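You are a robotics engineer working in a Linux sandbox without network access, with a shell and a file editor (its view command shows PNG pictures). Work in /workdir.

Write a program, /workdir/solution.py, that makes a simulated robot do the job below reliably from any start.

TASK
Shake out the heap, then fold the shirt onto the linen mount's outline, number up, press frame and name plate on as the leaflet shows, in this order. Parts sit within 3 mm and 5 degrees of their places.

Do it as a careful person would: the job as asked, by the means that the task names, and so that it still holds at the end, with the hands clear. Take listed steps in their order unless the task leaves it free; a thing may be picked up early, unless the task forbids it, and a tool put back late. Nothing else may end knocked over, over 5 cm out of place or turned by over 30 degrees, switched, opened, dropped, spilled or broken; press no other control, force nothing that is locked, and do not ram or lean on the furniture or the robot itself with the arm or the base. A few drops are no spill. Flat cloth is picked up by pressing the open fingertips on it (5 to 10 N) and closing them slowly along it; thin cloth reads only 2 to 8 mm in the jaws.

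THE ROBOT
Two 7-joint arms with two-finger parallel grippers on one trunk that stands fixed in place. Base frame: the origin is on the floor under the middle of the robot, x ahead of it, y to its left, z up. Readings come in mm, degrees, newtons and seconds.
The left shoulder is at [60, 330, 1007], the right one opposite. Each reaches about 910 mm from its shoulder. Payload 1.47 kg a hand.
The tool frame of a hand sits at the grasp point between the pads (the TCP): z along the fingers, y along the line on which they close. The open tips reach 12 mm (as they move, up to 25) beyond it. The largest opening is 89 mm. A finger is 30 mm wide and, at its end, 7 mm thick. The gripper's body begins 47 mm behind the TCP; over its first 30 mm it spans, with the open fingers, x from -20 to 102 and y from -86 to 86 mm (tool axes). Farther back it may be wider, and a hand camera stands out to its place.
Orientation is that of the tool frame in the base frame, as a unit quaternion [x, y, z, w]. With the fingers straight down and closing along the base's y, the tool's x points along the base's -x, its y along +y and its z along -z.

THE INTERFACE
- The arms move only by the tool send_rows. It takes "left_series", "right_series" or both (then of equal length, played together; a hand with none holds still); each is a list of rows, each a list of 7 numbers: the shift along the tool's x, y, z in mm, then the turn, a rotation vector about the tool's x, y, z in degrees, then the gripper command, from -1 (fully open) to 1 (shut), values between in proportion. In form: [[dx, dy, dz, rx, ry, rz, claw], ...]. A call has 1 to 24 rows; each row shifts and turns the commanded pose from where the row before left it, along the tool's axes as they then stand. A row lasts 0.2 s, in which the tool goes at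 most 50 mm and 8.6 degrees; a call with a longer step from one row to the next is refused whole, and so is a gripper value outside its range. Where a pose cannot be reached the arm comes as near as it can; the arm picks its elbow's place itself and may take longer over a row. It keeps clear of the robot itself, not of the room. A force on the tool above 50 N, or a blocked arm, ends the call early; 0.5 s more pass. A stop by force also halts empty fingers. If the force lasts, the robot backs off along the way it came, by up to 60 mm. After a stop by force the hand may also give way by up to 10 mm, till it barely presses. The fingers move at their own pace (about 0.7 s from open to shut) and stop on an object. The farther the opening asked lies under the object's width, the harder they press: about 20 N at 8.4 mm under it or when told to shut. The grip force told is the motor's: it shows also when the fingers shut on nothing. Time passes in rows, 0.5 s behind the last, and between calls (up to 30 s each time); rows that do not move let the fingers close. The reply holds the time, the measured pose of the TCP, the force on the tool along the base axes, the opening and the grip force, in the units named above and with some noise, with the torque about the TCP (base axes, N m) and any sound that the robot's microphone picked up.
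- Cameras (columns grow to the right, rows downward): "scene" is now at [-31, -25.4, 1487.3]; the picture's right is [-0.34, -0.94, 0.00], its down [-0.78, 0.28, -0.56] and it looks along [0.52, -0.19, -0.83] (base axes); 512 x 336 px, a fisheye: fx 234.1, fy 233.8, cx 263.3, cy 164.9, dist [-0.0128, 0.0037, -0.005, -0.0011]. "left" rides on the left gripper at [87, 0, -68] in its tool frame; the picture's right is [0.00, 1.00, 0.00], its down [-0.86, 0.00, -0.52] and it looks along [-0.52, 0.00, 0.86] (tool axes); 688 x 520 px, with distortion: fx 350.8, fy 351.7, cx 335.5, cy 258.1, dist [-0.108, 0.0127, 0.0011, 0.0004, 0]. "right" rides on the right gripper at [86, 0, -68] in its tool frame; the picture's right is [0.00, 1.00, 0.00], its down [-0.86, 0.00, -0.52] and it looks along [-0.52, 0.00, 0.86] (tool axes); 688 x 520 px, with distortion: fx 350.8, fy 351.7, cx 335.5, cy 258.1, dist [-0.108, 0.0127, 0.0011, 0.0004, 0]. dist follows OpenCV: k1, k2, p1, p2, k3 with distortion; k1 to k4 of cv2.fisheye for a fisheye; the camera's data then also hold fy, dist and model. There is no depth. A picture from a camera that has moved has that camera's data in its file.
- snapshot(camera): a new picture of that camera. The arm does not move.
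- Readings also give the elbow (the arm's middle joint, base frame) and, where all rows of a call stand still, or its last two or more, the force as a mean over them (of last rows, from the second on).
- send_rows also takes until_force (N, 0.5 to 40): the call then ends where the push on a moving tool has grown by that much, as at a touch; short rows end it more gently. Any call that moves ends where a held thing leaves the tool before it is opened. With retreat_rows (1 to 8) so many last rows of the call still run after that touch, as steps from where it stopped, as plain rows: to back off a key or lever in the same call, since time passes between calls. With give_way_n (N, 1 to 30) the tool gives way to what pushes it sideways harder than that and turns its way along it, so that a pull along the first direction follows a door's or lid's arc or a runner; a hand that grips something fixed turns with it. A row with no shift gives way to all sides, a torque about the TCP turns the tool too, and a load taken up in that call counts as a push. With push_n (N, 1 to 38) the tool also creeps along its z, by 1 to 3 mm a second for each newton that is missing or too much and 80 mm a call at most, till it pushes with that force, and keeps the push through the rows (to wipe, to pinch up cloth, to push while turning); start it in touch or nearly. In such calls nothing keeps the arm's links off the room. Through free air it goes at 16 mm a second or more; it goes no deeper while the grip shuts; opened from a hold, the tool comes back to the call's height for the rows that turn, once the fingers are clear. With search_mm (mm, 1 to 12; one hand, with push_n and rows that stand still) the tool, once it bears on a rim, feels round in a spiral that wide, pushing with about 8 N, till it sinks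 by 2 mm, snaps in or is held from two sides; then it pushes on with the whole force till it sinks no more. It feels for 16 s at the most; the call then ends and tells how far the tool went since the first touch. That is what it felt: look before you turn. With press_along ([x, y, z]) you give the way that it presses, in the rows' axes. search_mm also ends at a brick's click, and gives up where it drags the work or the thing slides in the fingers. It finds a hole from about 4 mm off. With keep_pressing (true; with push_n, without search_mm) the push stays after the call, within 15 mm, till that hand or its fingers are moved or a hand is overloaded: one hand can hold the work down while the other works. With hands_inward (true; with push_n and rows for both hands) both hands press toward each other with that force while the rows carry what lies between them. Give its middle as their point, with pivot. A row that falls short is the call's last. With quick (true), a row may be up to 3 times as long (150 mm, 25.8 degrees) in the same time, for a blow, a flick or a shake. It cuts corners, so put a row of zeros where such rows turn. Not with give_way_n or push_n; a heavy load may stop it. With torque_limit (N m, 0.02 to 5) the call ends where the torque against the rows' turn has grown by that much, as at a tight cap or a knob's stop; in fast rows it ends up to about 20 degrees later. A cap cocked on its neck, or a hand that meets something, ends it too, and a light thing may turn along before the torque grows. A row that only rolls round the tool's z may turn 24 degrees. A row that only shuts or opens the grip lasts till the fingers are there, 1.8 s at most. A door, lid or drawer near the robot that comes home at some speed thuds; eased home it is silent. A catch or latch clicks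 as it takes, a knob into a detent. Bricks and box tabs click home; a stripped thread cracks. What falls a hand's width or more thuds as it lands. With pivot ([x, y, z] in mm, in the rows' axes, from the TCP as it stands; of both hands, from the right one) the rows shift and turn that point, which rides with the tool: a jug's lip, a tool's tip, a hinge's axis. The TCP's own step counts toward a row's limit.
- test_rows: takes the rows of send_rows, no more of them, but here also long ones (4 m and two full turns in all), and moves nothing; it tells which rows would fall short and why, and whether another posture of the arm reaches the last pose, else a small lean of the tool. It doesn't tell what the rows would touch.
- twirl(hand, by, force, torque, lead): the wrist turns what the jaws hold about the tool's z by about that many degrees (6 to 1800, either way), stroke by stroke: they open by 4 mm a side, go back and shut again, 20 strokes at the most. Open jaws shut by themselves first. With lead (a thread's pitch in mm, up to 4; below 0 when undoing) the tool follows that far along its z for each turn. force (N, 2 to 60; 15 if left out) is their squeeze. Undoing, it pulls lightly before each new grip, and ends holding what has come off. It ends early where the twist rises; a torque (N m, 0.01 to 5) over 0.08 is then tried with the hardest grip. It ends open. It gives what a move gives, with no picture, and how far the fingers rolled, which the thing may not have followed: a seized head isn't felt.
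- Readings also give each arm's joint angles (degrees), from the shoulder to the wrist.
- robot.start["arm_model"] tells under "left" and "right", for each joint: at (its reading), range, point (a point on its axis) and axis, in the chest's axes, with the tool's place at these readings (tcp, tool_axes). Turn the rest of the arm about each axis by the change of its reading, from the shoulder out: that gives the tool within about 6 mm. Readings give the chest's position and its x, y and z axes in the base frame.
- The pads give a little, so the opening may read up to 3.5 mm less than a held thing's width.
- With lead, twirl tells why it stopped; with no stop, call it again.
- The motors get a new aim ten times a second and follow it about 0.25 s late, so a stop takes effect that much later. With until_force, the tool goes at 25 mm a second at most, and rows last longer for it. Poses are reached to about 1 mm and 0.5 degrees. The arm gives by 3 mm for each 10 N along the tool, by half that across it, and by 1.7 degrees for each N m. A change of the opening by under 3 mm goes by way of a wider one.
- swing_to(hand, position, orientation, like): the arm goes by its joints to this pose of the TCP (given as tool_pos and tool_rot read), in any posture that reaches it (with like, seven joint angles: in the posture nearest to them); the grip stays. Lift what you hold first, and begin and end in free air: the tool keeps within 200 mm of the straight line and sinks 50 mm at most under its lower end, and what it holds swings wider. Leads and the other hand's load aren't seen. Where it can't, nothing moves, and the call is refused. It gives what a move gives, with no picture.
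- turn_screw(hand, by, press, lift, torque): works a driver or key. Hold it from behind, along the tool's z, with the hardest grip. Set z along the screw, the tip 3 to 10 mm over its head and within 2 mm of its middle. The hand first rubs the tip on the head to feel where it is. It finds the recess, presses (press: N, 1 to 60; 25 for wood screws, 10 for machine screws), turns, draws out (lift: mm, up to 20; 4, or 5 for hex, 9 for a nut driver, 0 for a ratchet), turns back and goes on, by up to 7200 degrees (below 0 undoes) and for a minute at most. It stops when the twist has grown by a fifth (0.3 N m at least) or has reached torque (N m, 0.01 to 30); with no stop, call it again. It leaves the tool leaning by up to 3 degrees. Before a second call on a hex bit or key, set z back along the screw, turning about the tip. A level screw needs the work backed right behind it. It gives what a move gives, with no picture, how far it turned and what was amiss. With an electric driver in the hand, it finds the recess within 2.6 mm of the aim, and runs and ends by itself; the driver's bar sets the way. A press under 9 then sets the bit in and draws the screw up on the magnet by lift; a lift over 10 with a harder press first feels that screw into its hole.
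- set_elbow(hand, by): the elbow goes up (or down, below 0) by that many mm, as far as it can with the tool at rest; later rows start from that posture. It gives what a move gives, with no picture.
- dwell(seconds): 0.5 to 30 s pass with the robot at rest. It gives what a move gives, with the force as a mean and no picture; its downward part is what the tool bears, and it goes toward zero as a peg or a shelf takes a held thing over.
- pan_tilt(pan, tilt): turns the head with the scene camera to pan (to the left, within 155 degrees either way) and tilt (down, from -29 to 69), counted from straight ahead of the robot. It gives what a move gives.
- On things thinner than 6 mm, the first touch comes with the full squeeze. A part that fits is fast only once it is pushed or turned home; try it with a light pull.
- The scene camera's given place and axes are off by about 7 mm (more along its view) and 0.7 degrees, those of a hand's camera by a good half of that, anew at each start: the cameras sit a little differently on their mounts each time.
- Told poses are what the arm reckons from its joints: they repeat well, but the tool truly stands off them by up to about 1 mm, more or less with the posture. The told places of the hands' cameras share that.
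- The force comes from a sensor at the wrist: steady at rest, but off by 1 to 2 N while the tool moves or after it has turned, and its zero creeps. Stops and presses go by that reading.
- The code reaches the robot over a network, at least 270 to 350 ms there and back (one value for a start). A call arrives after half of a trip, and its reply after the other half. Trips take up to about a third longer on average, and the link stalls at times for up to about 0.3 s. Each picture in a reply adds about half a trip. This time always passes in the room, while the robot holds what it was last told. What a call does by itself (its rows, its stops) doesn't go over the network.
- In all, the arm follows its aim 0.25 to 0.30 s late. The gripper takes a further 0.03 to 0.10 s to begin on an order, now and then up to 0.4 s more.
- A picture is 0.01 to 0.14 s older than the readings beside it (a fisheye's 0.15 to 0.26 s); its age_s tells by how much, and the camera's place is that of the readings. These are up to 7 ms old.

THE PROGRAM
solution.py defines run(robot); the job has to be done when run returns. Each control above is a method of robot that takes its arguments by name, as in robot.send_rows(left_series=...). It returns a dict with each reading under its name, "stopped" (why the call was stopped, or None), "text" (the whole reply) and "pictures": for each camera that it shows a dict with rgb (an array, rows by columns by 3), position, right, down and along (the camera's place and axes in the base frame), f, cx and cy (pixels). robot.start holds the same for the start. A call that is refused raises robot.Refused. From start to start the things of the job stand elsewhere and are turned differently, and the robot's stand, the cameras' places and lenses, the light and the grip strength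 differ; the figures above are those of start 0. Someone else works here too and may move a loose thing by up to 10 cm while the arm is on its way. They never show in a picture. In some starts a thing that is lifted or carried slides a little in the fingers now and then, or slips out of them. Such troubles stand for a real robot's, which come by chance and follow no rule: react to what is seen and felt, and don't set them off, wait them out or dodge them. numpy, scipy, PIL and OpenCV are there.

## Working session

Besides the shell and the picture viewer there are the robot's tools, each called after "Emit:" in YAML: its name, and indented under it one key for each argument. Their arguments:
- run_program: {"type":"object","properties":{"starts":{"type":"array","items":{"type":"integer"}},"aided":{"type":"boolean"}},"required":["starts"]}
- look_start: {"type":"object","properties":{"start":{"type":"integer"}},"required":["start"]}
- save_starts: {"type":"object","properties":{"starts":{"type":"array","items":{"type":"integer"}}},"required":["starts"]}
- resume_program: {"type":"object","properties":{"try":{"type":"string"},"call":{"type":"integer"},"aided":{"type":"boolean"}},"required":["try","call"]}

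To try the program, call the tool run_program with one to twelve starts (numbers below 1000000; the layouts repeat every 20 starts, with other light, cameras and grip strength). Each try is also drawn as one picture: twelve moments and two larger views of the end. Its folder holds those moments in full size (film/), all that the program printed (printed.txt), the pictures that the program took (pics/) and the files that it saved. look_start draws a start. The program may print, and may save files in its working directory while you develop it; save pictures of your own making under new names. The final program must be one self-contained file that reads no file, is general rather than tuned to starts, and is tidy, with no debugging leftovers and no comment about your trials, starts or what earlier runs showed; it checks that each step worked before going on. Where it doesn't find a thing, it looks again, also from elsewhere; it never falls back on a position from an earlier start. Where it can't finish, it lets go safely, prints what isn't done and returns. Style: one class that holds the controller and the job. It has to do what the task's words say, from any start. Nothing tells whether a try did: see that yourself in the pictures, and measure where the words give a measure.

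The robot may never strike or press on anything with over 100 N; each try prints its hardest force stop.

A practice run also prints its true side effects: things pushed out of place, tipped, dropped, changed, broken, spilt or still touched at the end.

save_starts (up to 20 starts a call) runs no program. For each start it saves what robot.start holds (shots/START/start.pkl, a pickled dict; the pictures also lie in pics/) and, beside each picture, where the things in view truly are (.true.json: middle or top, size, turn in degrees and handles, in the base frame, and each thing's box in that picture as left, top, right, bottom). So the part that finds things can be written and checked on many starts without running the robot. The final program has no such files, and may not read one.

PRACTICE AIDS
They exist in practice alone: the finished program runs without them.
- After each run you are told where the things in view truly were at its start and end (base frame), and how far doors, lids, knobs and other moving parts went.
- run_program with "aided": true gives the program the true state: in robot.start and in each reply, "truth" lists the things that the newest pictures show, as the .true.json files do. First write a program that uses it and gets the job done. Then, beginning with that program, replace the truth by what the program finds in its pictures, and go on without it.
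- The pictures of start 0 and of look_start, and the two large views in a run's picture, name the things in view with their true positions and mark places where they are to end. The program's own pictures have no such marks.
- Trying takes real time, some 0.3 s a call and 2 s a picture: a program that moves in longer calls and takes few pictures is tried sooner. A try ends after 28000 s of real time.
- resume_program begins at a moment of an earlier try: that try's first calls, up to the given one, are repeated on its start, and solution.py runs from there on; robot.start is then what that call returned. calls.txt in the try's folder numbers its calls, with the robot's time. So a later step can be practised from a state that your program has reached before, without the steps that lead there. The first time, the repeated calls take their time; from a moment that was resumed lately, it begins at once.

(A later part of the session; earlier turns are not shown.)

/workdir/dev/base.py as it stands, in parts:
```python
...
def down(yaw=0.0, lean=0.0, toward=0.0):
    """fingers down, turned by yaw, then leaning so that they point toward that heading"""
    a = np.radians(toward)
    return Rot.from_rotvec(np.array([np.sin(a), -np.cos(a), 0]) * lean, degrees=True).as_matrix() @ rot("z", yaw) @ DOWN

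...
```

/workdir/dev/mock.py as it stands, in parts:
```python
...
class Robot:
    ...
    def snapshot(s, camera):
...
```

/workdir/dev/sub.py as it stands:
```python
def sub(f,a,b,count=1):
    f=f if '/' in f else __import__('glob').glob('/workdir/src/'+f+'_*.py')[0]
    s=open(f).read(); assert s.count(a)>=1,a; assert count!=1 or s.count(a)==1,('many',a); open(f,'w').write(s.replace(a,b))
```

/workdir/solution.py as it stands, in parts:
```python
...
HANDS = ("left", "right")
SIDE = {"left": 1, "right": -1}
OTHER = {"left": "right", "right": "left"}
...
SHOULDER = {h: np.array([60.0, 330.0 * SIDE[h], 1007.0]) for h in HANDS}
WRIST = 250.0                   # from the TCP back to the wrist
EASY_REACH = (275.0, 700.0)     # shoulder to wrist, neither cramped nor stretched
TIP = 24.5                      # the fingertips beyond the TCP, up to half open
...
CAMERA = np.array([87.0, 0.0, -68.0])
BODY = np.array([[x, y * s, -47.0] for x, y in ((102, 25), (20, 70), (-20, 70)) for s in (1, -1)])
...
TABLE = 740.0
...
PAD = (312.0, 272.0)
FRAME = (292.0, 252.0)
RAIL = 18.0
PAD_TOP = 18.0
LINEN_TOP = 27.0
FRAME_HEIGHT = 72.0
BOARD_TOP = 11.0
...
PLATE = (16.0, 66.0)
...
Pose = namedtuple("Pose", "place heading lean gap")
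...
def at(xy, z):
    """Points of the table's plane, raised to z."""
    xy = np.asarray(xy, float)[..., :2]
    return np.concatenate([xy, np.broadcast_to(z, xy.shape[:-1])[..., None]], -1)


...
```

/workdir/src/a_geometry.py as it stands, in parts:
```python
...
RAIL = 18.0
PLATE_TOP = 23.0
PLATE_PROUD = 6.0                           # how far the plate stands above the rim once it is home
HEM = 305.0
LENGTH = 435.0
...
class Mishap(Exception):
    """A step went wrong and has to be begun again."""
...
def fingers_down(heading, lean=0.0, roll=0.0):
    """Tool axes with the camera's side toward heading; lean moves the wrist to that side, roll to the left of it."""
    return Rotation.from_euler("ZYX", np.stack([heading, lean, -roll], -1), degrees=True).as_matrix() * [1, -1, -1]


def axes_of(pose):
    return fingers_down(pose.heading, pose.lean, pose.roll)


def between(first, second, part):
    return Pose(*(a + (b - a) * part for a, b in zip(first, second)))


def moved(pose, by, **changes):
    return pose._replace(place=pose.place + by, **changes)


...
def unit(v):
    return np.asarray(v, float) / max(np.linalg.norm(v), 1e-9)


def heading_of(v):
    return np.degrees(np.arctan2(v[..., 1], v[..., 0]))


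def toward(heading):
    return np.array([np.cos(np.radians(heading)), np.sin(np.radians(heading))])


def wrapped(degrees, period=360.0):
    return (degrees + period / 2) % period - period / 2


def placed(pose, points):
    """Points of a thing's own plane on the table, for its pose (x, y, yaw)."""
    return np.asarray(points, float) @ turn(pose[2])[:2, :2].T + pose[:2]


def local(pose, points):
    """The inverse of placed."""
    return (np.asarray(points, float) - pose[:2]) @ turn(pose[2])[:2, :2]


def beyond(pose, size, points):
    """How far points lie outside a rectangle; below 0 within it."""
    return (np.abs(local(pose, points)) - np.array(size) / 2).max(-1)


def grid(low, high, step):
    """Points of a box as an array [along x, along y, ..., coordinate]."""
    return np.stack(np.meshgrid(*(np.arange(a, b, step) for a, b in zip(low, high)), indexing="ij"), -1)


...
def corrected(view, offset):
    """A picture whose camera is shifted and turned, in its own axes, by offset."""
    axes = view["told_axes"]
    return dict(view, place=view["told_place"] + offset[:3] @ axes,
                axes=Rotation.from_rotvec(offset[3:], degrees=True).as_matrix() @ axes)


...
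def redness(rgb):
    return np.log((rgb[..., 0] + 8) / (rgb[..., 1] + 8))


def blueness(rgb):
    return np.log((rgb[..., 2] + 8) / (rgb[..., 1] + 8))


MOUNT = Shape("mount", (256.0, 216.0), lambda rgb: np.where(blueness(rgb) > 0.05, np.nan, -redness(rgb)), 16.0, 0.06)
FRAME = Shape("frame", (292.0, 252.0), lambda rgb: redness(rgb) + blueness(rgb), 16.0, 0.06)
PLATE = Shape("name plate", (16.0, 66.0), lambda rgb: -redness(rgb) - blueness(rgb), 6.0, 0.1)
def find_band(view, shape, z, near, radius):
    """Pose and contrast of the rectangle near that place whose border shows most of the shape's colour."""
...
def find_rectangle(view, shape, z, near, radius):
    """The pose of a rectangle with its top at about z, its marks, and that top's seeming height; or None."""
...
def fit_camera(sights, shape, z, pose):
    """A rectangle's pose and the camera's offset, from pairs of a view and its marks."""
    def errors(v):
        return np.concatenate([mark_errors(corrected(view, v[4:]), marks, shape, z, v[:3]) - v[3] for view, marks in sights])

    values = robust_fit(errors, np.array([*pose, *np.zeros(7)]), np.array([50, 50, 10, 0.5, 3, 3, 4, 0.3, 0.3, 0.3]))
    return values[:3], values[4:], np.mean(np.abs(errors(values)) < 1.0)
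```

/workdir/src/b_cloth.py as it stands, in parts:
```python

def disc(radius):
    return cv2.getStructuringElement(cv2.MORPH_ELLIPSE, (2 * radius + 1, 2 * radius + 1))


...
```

```bash
cd /workdir; python3 - <<'E'
exec(open('dev/sub.py').read())
sub('a','MOUNT = Shape("mount", (256.0, 216.0), lambda rgb: np.where(blueness(rgb) > 0.05, np.nan, -redness(rgb)), 16.0, 0.06)','MOUNT = Shape("mount", (253.0, 213.0), lambda rgb: np.where(blueness(rgb) > 0.05, np.nan, -redness(rgb)), 16.0, 0.035)')
sub('a','FRAME = Shape("frame", (292.0, 252.0), lambda rgb: redness(rgb) + blueness(rgb), 16.0, 0.06)','FRAME = Shape("frame", (291.0, 251.0), lambda rgb: redness(rgb) + blueness(rgb), 16.0, 0.05)')
sub('a','''PLATE_TOP = 23.0
PLATE_PROUD = 6.0                           # how far the plate stands above the rim once it is home
''','''PLATE_HEIGHT = 12.0                         # with its pins
''')
sub('b','''

def disc(radius):''','''

# ---- The outline of cloth

def disc(radius):''')
E
cat >> src/b_cloth.py <<'E'


def extent(cloth, pose):
    """How far the cloth runs along a pose's x, and the middle of that end."""
    q = local(pose, cloth.edge)
    length = q[:, 0].max()
    end = q[q[:, 0] > length - 25, 1]
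    return length, (end.min() + end.max()) / 2


def side_edge(cloth, pose, side, places):
    """How far the cloth stands out from its axis at these places along it; side 1 is on the robot's left."""
    q = local(pose, cloth.edge) * (1, side * np.sign(toward(pose[2])[0]))
    return np.array([q[np.abs(q[:, 0] - x) < 10, 1].max(initial=0.0) for x in places])
E
cat > src/c_control.py <<'E'


class ShirtFramer:
    """Drives the two arms through the whole job."""

    def __init__(self, robot):
        self.robot = robot
        self.reading = robot.start
        self.aim, self.sent = {}, {}
        self.queue, self.busy = [], set()
        self.offset = {camera: np.zeros(6) for camera in (*HANDS, "scene")}
        self.grip_turn = {}
        self.clicked = False
        self.table = TABLE
        self.lane = 0.0
        self.mount = self.frame = self.plate = None
        self.rim = BOARD_TOP + FRAME_HEIGHT

    # ---- Moving

    def call(self, control, **arguments):
        try:
            self.reading = getattr(self.robot, control)(**arguments)
        except self.robot.Refused as refusal:
            raise Mishap(str(refusal)) from refusal
        self.clicked |= "snap" in self.reading["text"]

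    def measured(self, hand):
        return np.array(self.reading[hand + "_tool_pos"]), Rotation.from_quat(self.reading[hand + "_tool_rot"]).as_matrix()

    def holds(self, hand, least=1.2):
        return self.aim[hand].gap == 0 and self.reading[hand + "_finger_gap"] > least

    def plan(self, goals, speed=45.0, rows=1):
        """Queues a straight move of the hands in goals; speed is in mm a row."""
        for hand, goal in goals.items():
            now = self.aim[hand]
            swivel = np.linalg.norm(np.subtract(goal[1:4], now[1:4]))
            rows = max(rows, np.linalg.norm(goal.place - now.place) / speed, swivel / max(7.0, speed / 6))
        rows = int(np.ceil(rows - 1e-6))
        for k in range(1, rows + 1):
            self.queue.append(self.aim | {hand: between(self.aim[hand], goal, k / rows) for hand, goal in goals.items()})
        self.aim.update(goals)
        self.busy.update(goals)

    def row(self, hand, pose):
        place, axes = self.sent[hand]
        self.sent[hand] = pose.place, axes_of(pose)
        twist = Rotation.from_matrix(axes.T @ self.sent[hand][1]).as_rotvec(degrees=True)
        return [float(v) for v in (*(pose.place - place) @ axes, *twist, np.clip(1 - pose.gap / 44.5, -1, 1))]

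    def play(self, **options):
        """Runs the queued moves, and tells whether a touch that was asked for ended them."""
        steps, hands = self.queue, sorted(self.busy)
        self.queue, self.busy = [], set()
        for first in range(0, len(steps), 24):
            series = {hand + "_series": [self.row(hand, step[hand]) for step in steps[first:first + 24]] for hand in hands}
            rows = np.array(list(series.values()))
            shift, twist = np.linalg.norm(rows[..., :3], axis=-1), np.linalg.norm(rows[..., 3:6], axis=-1)
            quick = {"quick": True} if shift.max() > 49.9 or twist.max() > 8.55 else {}
            self.call("send_rows", **series, **quick, **options)
            stopped = self.reading["stopped"]
            astray = max(np.linalg.norm(self.measured(hand)[0] - self.sent[hand][0]) for hand in hands)
            at_rest = shift[:, -1].max() < 13 and twist[:, -1].max() < 3
            if stopped or options or at_rest or "short by" in self.reading["text"]:
                self.sent.update({hand: self.measured(hand) for hand in hands})
            if stopped or options or astray > 25:
                for hand in hands:
                    self.take_up_pose(hand)
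            if stopped and "as much as was asked" in stopped:
                return True
            if (stopped and "search_mm" not in options) or (astray > 25 and not options):
                raise Mishap(stopped or "a place was out of reach")
        return False

    def move(self, goals, speed=45.0, rows=1, **options):
        self.plan(goals, speed, rows)
        return self.play(**options)

    def take_up_pose(self, hand):
        """Goes on from where the hand really is."""
        place, axes = self.sent[hand] = self.measured(hand)
        heading, lean, roll = Rotation.from_matrix(axes * [1, -1, -1]).as_euler("ZYX", degrees=True)
        aim = self.aim[hand]
        self.aim[hand] = Pose(place, aim.heading + wrapped(heading - aim.heading), lean, -roll, aim.gap)

    def shifted(self, hands, by=0.0, **changes):
        return {hand: moved(self.aim[hand], by, **changes) for hand in hands}

    def tips(self, hand):
        return self.aim[hand].place + TIP * axes_of(self.aim[hand])[:, 2]

    def ground(self, xy):
        """The height of what stands on the table at these points."""
        height = PAD_TOP * (beyond(self.mount, PAD, xy) < 0) + (LINEN_TOP - PAD_TOP) * (beyond(self.mount, MOUNT.size, xy) < 0)
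        return self.table + np.where(beyond(self.frame, FRAME.size, xy) < 0, self.rim, height)

    def reach(self, hand, tips, heading=None, tilt=(0.0, 0.0), gap=None, level=False):
        """The pose with the fingertips at tips, as near the wished angles as the arm's reach and the frame allow.

        tilt is how far the wrist is to lean toward the base's x and y; level keeps both fingertips equally high.
        """
        heading = 90.0 * SIDE[hand] if heading is None else heading
        most_roll = 0 if level else 45
        swivels, leans, rolls = grid((-75, -55, -most_roll), (76, 56, most_roll + 1), 5.0).reshape(-1, 3).T
        axes = fingers_down(heading + swivels, leans, rolls)
        along = axes[..., 2]
        places = tips - TIP * along
        arm = places - WRIST * along - SHOULDER[hand]
        span = np.linalg.norm(arm, axis=-1)
        body = places[:, None] + np.einsum("nij,kj->nki", axes, BODY)
        clash = np.minimum(10 - beyond(self.frame, FRAME.size, body[..., :2]), self.table + self.rim + 10 - body[..., 2])
        off_tilt = np.degrees(np.arccos(np.clip(-along @ unit([*np.tan(np.radians(tilt)), 1]), -1, 1)))
        cost = (off_tilt + np.abs(swivels) + np.abs(span - np.clip(span, *EASY_REACH))
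                + 3 * np.maximum(np.abs(heading + swivels - heading_of(arm)) - 145, 0) + 20 * np.maximum(clash.max(1), 0))
        best = cost.argmin()
        return Pose(places[best], heading + swivels[best], leans[best], rolls[best], self.aim[hand].gap if gap is None else gap)

    def resting(self, hands):
        """Poses beside the work, out of the cameras' way."""
        return {hand: Pose(np.array([400.0, 400.0 * SIDE[hand] + self.lane / 2, self.table + 380]), 90.0 * SIDE[hand], 0.0, 0.0, 89.0)
                for hand in hands}

    def swing(self, hand):
        """Brings an arm to rest by its joints, with the elbow up."""
        pose = self.resting([hand])[hand]
        self.call("swing_to", hand=hand, position=pose.place.tolist(), like=POSTURE,
                  orientation=Rotation.from_matrix(axes_of(pose)).as_quat().tolist())
        self.aim[hand] = pose
        self.take_up_pose(hand)

    def park(self):
        """Runs what is queued and takes both hands out of the way."""
        self.plan(self.resting(HANDS), 100)
        with suppress(Mishap):
            self.play()
        for hand, pose in self.resting(HANDS).items():
            if abs(self.reading[hand + "_joint angles"][2]) > 40 or np.linalg.norm(self.aim[hand].place - pose.place) > 25:
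                with suppress(Mishap):
                    self.swing(hand)

    def halt(self):
        """Forgets the queued moves."""
        self.queue, self.busy = [], set()
        for hand in HANDS:
            self.take_up_pose(hand)
            self.aim[hand] = self.aim[hand]._replace(gap=0.0 if self.reading[hand + "_finger_force"] > 5 else 45.0)

    # ---- Looking

    def look(self, camera):
        picture = self.robot.snapshot(camera=camera)["pictures"][camera]
        u, _, v = np.linalg.svd(np.array([picture[axis] for axis in ("right", "down", "along")]))
        view = dict(picture, rgb=np.asarray(picture["rgb"], np.float32), told_place=np.array(picture["position"]), told_axes=u @ v)
        return corrected(view, self.offset[camera])

    def look_down(self, hand, xy, height, heading=0.0):
        """A picture from a hand's camera straight above xy, with the other hand at rest."""
        pose = Pose(at(xy, self.table + height) - fingers_down(heading, -18.0) @ CAMERA, heading, -18.0, 0.0, 89.0)
        self.plan({hand: pose} | self.resting([OTHER[hand]]), 100)
        self.move({hand: pose}, rows=2)
        return self.look(hand)

    def locate(self, shape, top, places, hand=None):
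        """Looks down at these places in turn till a shape shows; gives its pose and the height of its top."""
        for xy in places:
            for _ in range(3):
                xy = np.clip(xy[:2], (330, -620), (500, 450))
                view = self.look_down(hand or ("left" if xy[1] > -240 else "right"), xy, top + 400)
                found = find_rectangle(view, shape, self.table + top, xy, 140)
                if found is None:
                    break
                if np.linalg.norm(np.clip(found[0][:2], (330, -620), (500, 450)) - xy) < 35:
                    return found[0], found[2] - self.table
                xy = found[0]
        raise Mishap(f"the {shape.name} is not found")

    def calibrate(self, hand, shape, top, places):
        """Finds a shape, and from turned views of it how the hand's camera sits."""
        self.offset[hand] = np.zeros(6)
        pose, z = self.locate(shape, top, places, hand)[0], self.table + top
        outward, sights = heading_of(pose[:2] - SHOULDER[hand][:2]), []
        for swivel, height in ((0, 420), (65, 350), (130, 390)):
            view = self.look_down(hand, pose, top + height, outward + swivel * SIDE[hand])
            found = find_rectangle(view, shape, z, pose, 24)
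            if found is None:
                raise Mishap(f"the {shape.name} is not clearly seen")
            sights.append((view, found[1]))
        pose, offset, agreement = fit_camera(sights, shape, z, pose)
        if agreement < 0.7:
            raise Mishap(f"the views of the {shape.name} do not agree")
        self.offset[hand] = offset
        return pose

    def survey(self):
        """Finds the mount, the frame and the free lane between them, and calibrates the hands' cameras."""
        for hand in HANDS:
            self.swing(hand)
        self.call("pan_tilt", pan=-8, tilt=52)
        self.mount = self.calibrate("left", MOUNT, LINEN_TOP, [(400, y) for y in (250, 100, 400)])
        self.frame = self.calibrate("right", FRAME, self.rim, [(410, self.mount[1] - away) for away in (690, 560, 820)])
        pad = self.mount[1] - PAD[1] / 2
        wall = placed(self.frame, np.multiply(FRAME.size, [(0.5, 0.5), (-0.5, 0.5)]))[:, 1].max()
        self.lane = max((pad + wall) / 2, min(wall + 235, pad - 170))
E
cat > src/e_frame.py <<'E'

    # ---- The frame

    def set_down(self):
        """Lowers a rigid thing that is still held till it stands, and takes the hands away."""
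        self.halt()
        holding = [hand for hand in HANDS if self.holds(hand)]
        with suppress(Mishap):
            if holding:
                self.move(self.shifted(holding, -130 * Z), 6, until_force=5)
        with suppress(Mishap):
            self.open_up(HANDS)
            self.play()
        self.park()

    def open_up(self, hands):
        self.plan(self.shifted(hands, gap=45.0), rows=3)
        self.plan({hand: moved(self.aim[hand], Z * max(self.table + 230 - self.aim[hand].place[2], 0)) for hand in hands}, 35)

    def find_frame(self):
        """Looks for the frame where it was last, then all along its way."""
        way = [(400, self.mount[1] - away) for away in range(0, 900, 175)]
        self.frame, self.rim = self.locate(FRAME, self.rim, [self.frame, *sorted(way, key=lambda xy: abs(xy[1] - self.frame[1]))])

    def on_rails(self, rails, pose, heights, gap=0.0):
        """Poses astride the frame's side rails, at the given places in its plane, for a pose of the frame."""
        return {hand: Pose(at(placed(pose, spot), heights[hand]), pose[2], 0.0, 0.0, gap) for hand, spot in rails.items()}

    def grip_rails(self, rails):
        """Feels down to the glass with each hand and grips; gives the hands' heights."""
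        glass = self.table + self.rim - GLASS + TIP
        over = self.on_rails(rails, self.frame, dict.fromkeys(rails, glass), 45.0)
        self.plan(self.resting(HANDS) | {hand: moved(pose, 90 * Z) for hand, pose in over.items()}, 90)
        self.move({hand: moved(pose, 22 * Z) for hand, pose in over.items()}, 25)
        heights = {}
        for hand, pose in over.items():
            if not self.move({hand: moved(pose, -14 * Z)}, 3, until_force=3):
                raise Mishap("the frame is not where it was seen")
            heights[hand] = self.aim[hand].place[2] + 0.5
            self.move(self.on_rails({hand: rails[hand]}, self.frame, heights, 45.0))
        self.plan(self.shifted(rails, gap=0.0), rows=3)
        self.move(self.shifted(rails), rows=3)
        if not all(self.holds(hand, RAIL - 6) and not self.holds(hand, RAIL + 5) for hand in rails):
            raise Mishap("the fingers missed the frame's rail")
        return heights

    def draw_frame(self):
        """Slides the frame off its board into the lane, where both hands reach it."""
        rails = {"right": (0.0, (FRAME.size[1] - RAIL) / 2)}
        self.grip_rails(rails)
        way = toward(self.frame[2] + 90) * (self.mount[1] - 360 - self.frame[1]) / toward(self.frame[2] + 90)[1]
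        self.plan(self.shifted(rails, 6 * Z), 3)
        self.move(self.shifted(rails, at(way, 0.0)), 15)
        self.frame, self.rim = self.frame + (*way, 0.0), FRAME_HEIGHT
        self.move(self.shifted(rails, -25 * Z), 3, until_force=5)
        self.open_up(rails)

    def seat_frame(self, rails, home):
        """Lowers the held frame over the linen, feels for the fit and presses it home; home are the hands' heights then."""
        def lacking():
            return max(self.aim[hand].place[2] - home[hand] for hand in HANDS)

        self.clicked = False
        self.move(self.on_rails(rails, self.mount, {hand: home[hand] + 20 for hand in HANDS}), 12)
        self.frame, self.rim = self.mount.copy(), SEAT_TOP + FRAME_HEIGHT
        self.move(self.on_rails(rails, self.mount, {hand: home[hand] - 2 for hand in HANDS}), 2, until_force=6)
        if lacking() > 13:
            raise Mishap("the frame stands on something")
        spiral = ((0, 0), (1, 0), (1, 1), (0, 1), (-1, 1), (-1, 0), (-1, -1), (0, -1), (1, -1), (2, -0.5), (2, 0.5), (0, 0.5), (-2, 0.5), (-2, -0.5))
        for step in spiral:
            if self.clicked or lacking() < 4.5:
                break
            heights = {hand: self.aim[hand].place[2] for hand in HANDS}
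            self.move(self.on_rails(rails, self.mount + (*np.multiply(step, 2.6), 0), heights), rows=3, push_n=4)
        for force in (12, 22):
            if self.clicked or lacking() > 6:
                break
            self.move(self.shifted(HANDS), rows=5, push_n=force)
        if not self.clicked and lacking() > 1:
            raise Mishap("the frame does not click home")

    def fit_frame(self):
        """Carries the frame over the mount with both hands and presses it on."""
        self.find_frame()
        if self.frame[1] < self.mount[1] - 420:
            self.draw_frame()
            self.find_frame()
        rails = {hand: SIDE[hand] * np.array([-60.0, (FRAME.size[1] - RAIL) / 2]) for hand in HANDS}
        heights = self.grip_rails(rails)
        home = dict.fromkeys(HANDS, self.table + SEAT_TOP + FRAME_HEIGHT - GLASS + TIP + 0.5)
        clear = {hand: home[hand] + LINEN_TOP - SEAT_TOP + 55 for hand in HANDS}
        self.plan(self.on_rails(rails, self.frame, {hand: heights[hand] + 8 for hand in HANDS}), 4)
        self.plan(self.on_rails(rails, self.frame + 0.15 * (self.mount - self.frame), clear), 18)
        self.move(self.on_rails(rails, self.mount, clear), 25)
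        if not all(self.holds(hand, RAIL - 6) for hand in HANDS):
            raise Mishap("the frame slipped")
        self.seat_frame(rails, home)
        self.open_up(HANDS)
        self.find_frame()
        if np.linalg.norm(self.frame[:2] - self.mount[:2]) > 4:
            raise Mishap("the frame does not sit on the mount")

    # ---- The name plate

    def find_plate(self):
        """Looks for the plate where it was last, then all along its way; sets its pose and gives what it lies on."""
        way = [(280, self.mount[1] - away) for away in range(0, 900, 140)]
        for xy in [self.plate[:2], *sorted(way, key=lambda xy: abs(xy[1] - self.plate[1]))]:
            hand = "left" if xy[1] > 0 else "right"
            floor = max(self.ground(np.array(xy)) - self.table, BOARD_TOP)
            view = self.look_down(hand, xy, floor + 300, heading_of(np.subtract(xy, SHOULDER[hand][:2])) + 130 * SIDE[hand])
            pose, contrast = find_band(view, PLATE, self.table + floor + PLATE_HEIGHT, xy, 130)
            if contrast > PLATE.contrast:
                self.plate = pose
                return max(self.ground(pose[:2]), self.table + BOARD_TOP)
        raise Mishap("the name plate is not found")

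    def astride(self, hand, plate, height, gap=0.0):
        """A leaning pose with the fingers' lower corners at that height beside a plate; the camera looks straight down."""
        return Pose(at(plate, height + 28.7), plate[2] - 90.0 * SIDE[hand], -30.0, 0.0, gap)

    def see_plate(self, hand, z, radius):
        """The pose of the plate in or under the fingers."""
        found = find_rectangle(self.look(hand), PLATE, z, self.aim[hand].place, radius)
        if found is None:
            raise Mishap("the name plate is not under the fingers")
        return found[0]

    def pick_plate(self, hand, floor):
        self.plan(self.resting(HANDS) | {hand: self.astride(hand, self.plate, floor + 150, 44.0)}, 90)
        self.plan({hand: self.astride(hand, self.plate, floor + 60, 44.0)})
        self.move(self.shifted([hand]), rows=2)
        self.plate = self.see_plate(hand, floor + PLATE_HEIGHT, 25)
        self.move({hand: self.astride(hand, self.plate, floor + 20, 36.0)}, 12)
        if not self.move({hand: self.astride(hand, self.plate, floor - 18, 36.0)}, 3, until_force=2.5):
            raise Mishap("nothing is felt under the name plate")
        self.plan(self.shifted([hand], 3.5 * Z))
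        self.plan(self.shifted([hand], gap=0.0), rows=3)
        self.move(self.shifted([hand]), rows=3)
        if not self.holds(hand, 8):
            raise Mishap("the fingers missed the name plate")

    def seat_plate(self, hand, seat):
        """Feels the held plate's pins into their holes in the near rail."""
        rim = self.table + self.rim
        for _ in range(3):
            self.plan({hand: self.astride(hand, seat, rim + 18)}, 15)
            self.move(self.shifted([hand]), rows=2)
            held = self.see_plate(hand, rim + 18 + PLATE_HEIGHT - 3.5, 20)
            self.plan({hand: self.astride(hand, 2 * seat - held, rim + 6)}, 5)
            self.move(self.shifted([hand]), rows=2)
            self.move(self.shifted([hand]), rows=3, push_n=12, search_mm=5, press_along=(-axes_of(self.aim[hand])[2]).tolist())
            if self.clicked or self.aim[hand].place[2] < self.astride(hand, seat, rim + 1).place[2]:
                return
            self.plan(self.shifted([hand], 10 * Z), 5)
        self.move({hand: self.astride(hand, seat + (60, 0, 0), rim + 18)}, 15)
        raise Mishap("the name plate's pins do not find their holes")

    def fit_plate(self):
        """Carries the name plate to the frame's near rail and presses it on."""
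        self.rim = SEAT_TOP + FRAME_HEIGHT
        rim = self.table + self.rim
        seat = np.array([*placed(self.frame, ((RAIL - FRAME.size[0] - 1) / 2, 0)), self.frame[2]])
        floor = self.find_plate()
        hand = "left" if self.plate[1] > 150 or -390 < self.plate[1] < -100 else "right"
        self.clicked = False
        self.pick_plate(hand, floor)
        self.plan(self.shifted([hand], 16 * Z), 6)
        if self.plate[1] < seat[1] - 270:
            self.plan({hand: self.astride(hand, seat + (50, -260, 0), floor + 20)}, 30)
            self.plan({hand: self.astride(hand, seat + (50, -200, 0), rim + 20)}, 30)
        else:
            self.plan({hand: self.astride(hand, self.plate, rim + 20)}, 15)
        self.move({hand: self.astride(hand, seat + (50, 0, 0), rim + 20)}, 30)
        self.plate = seat
        self.seat_plate(hand, seat)
        self.plan(self.shifted([hand], gap=30.0), rows=3)
        self.plan(self.shifted([hand], 16 * Z), 8)
        self.move(self.shifted([hand], gap=0.0), rows=4)
        for force in (15, 28):
            if not self.clicked:
                self.move(self.shifted([hand], -18 * Z), 2, until_force=force)
                self.move(self.shifted([hand], 8 * Z))
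        self.plan(self.shifted([hand], 45 * Z, gap=60.0), 15)
        self.move(self.shifted([hand]), rows=2)
        off = self.see_plate(hand, rim + 6, 20) - seat
        if not self.clicked or np.hypot(*off[:2]) > 4 or abs(off[2]) > 4:
            raise Mishap("the name plate does not click home")
        self.open_up([hand])
        self.park()

    # ---- The job

    def persist(self, step, recover, tries):
        """Tries a step till it works; gives the last mishap if it never does."""
        for _ in range(tries):
            try:
                return step()
            except Mishap as mishap:
                last = mishap
                recover()
        return last

    def run(self):
        steps = [("finding the mount and the frame", self.survey, self.halt, 4),
                 ("folding the shirt onto the mount", self.mount_shirt, self.put_cloth_down, 8),
                 ("pressing the frame on", self.fit_frame, self.set_down, 8),
                 ("pressing the name plate on", self.fit_plate, self.set_down, 8)]
        for k, (_, step, recover, tries) in enumerate(steps):
            mishap = self.persist(step, recover, tries)
            if mishap:
                print(f"Not done: {'; '.join(left[0] for left in steps[k:])} ({mishap}).")
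                return
        print("The shirt is framed and the name plate is on.")
E
python3 - <<'E'
exec(open('/workdir/dev/sub.py').read())
sub('c','''        pad = self.mount[1] - PAD[1] / 2
''','''        self.plate = np.array([*placed(self.frame, (-FRAME.size[0] / 2 - 28, 0)), self.frame[2]])
        pad = self.mount[1] - PAD[1] / 2
''')
sub('c','''        self.rim = BOARD_TOP + FRAME_HEIGHT

''','''        self.rim = BOARD_TOP + FRAME_HEIGHT
        self.aim.update(self.resting(HANDS))

''')
E
```

```text
(no output)
```

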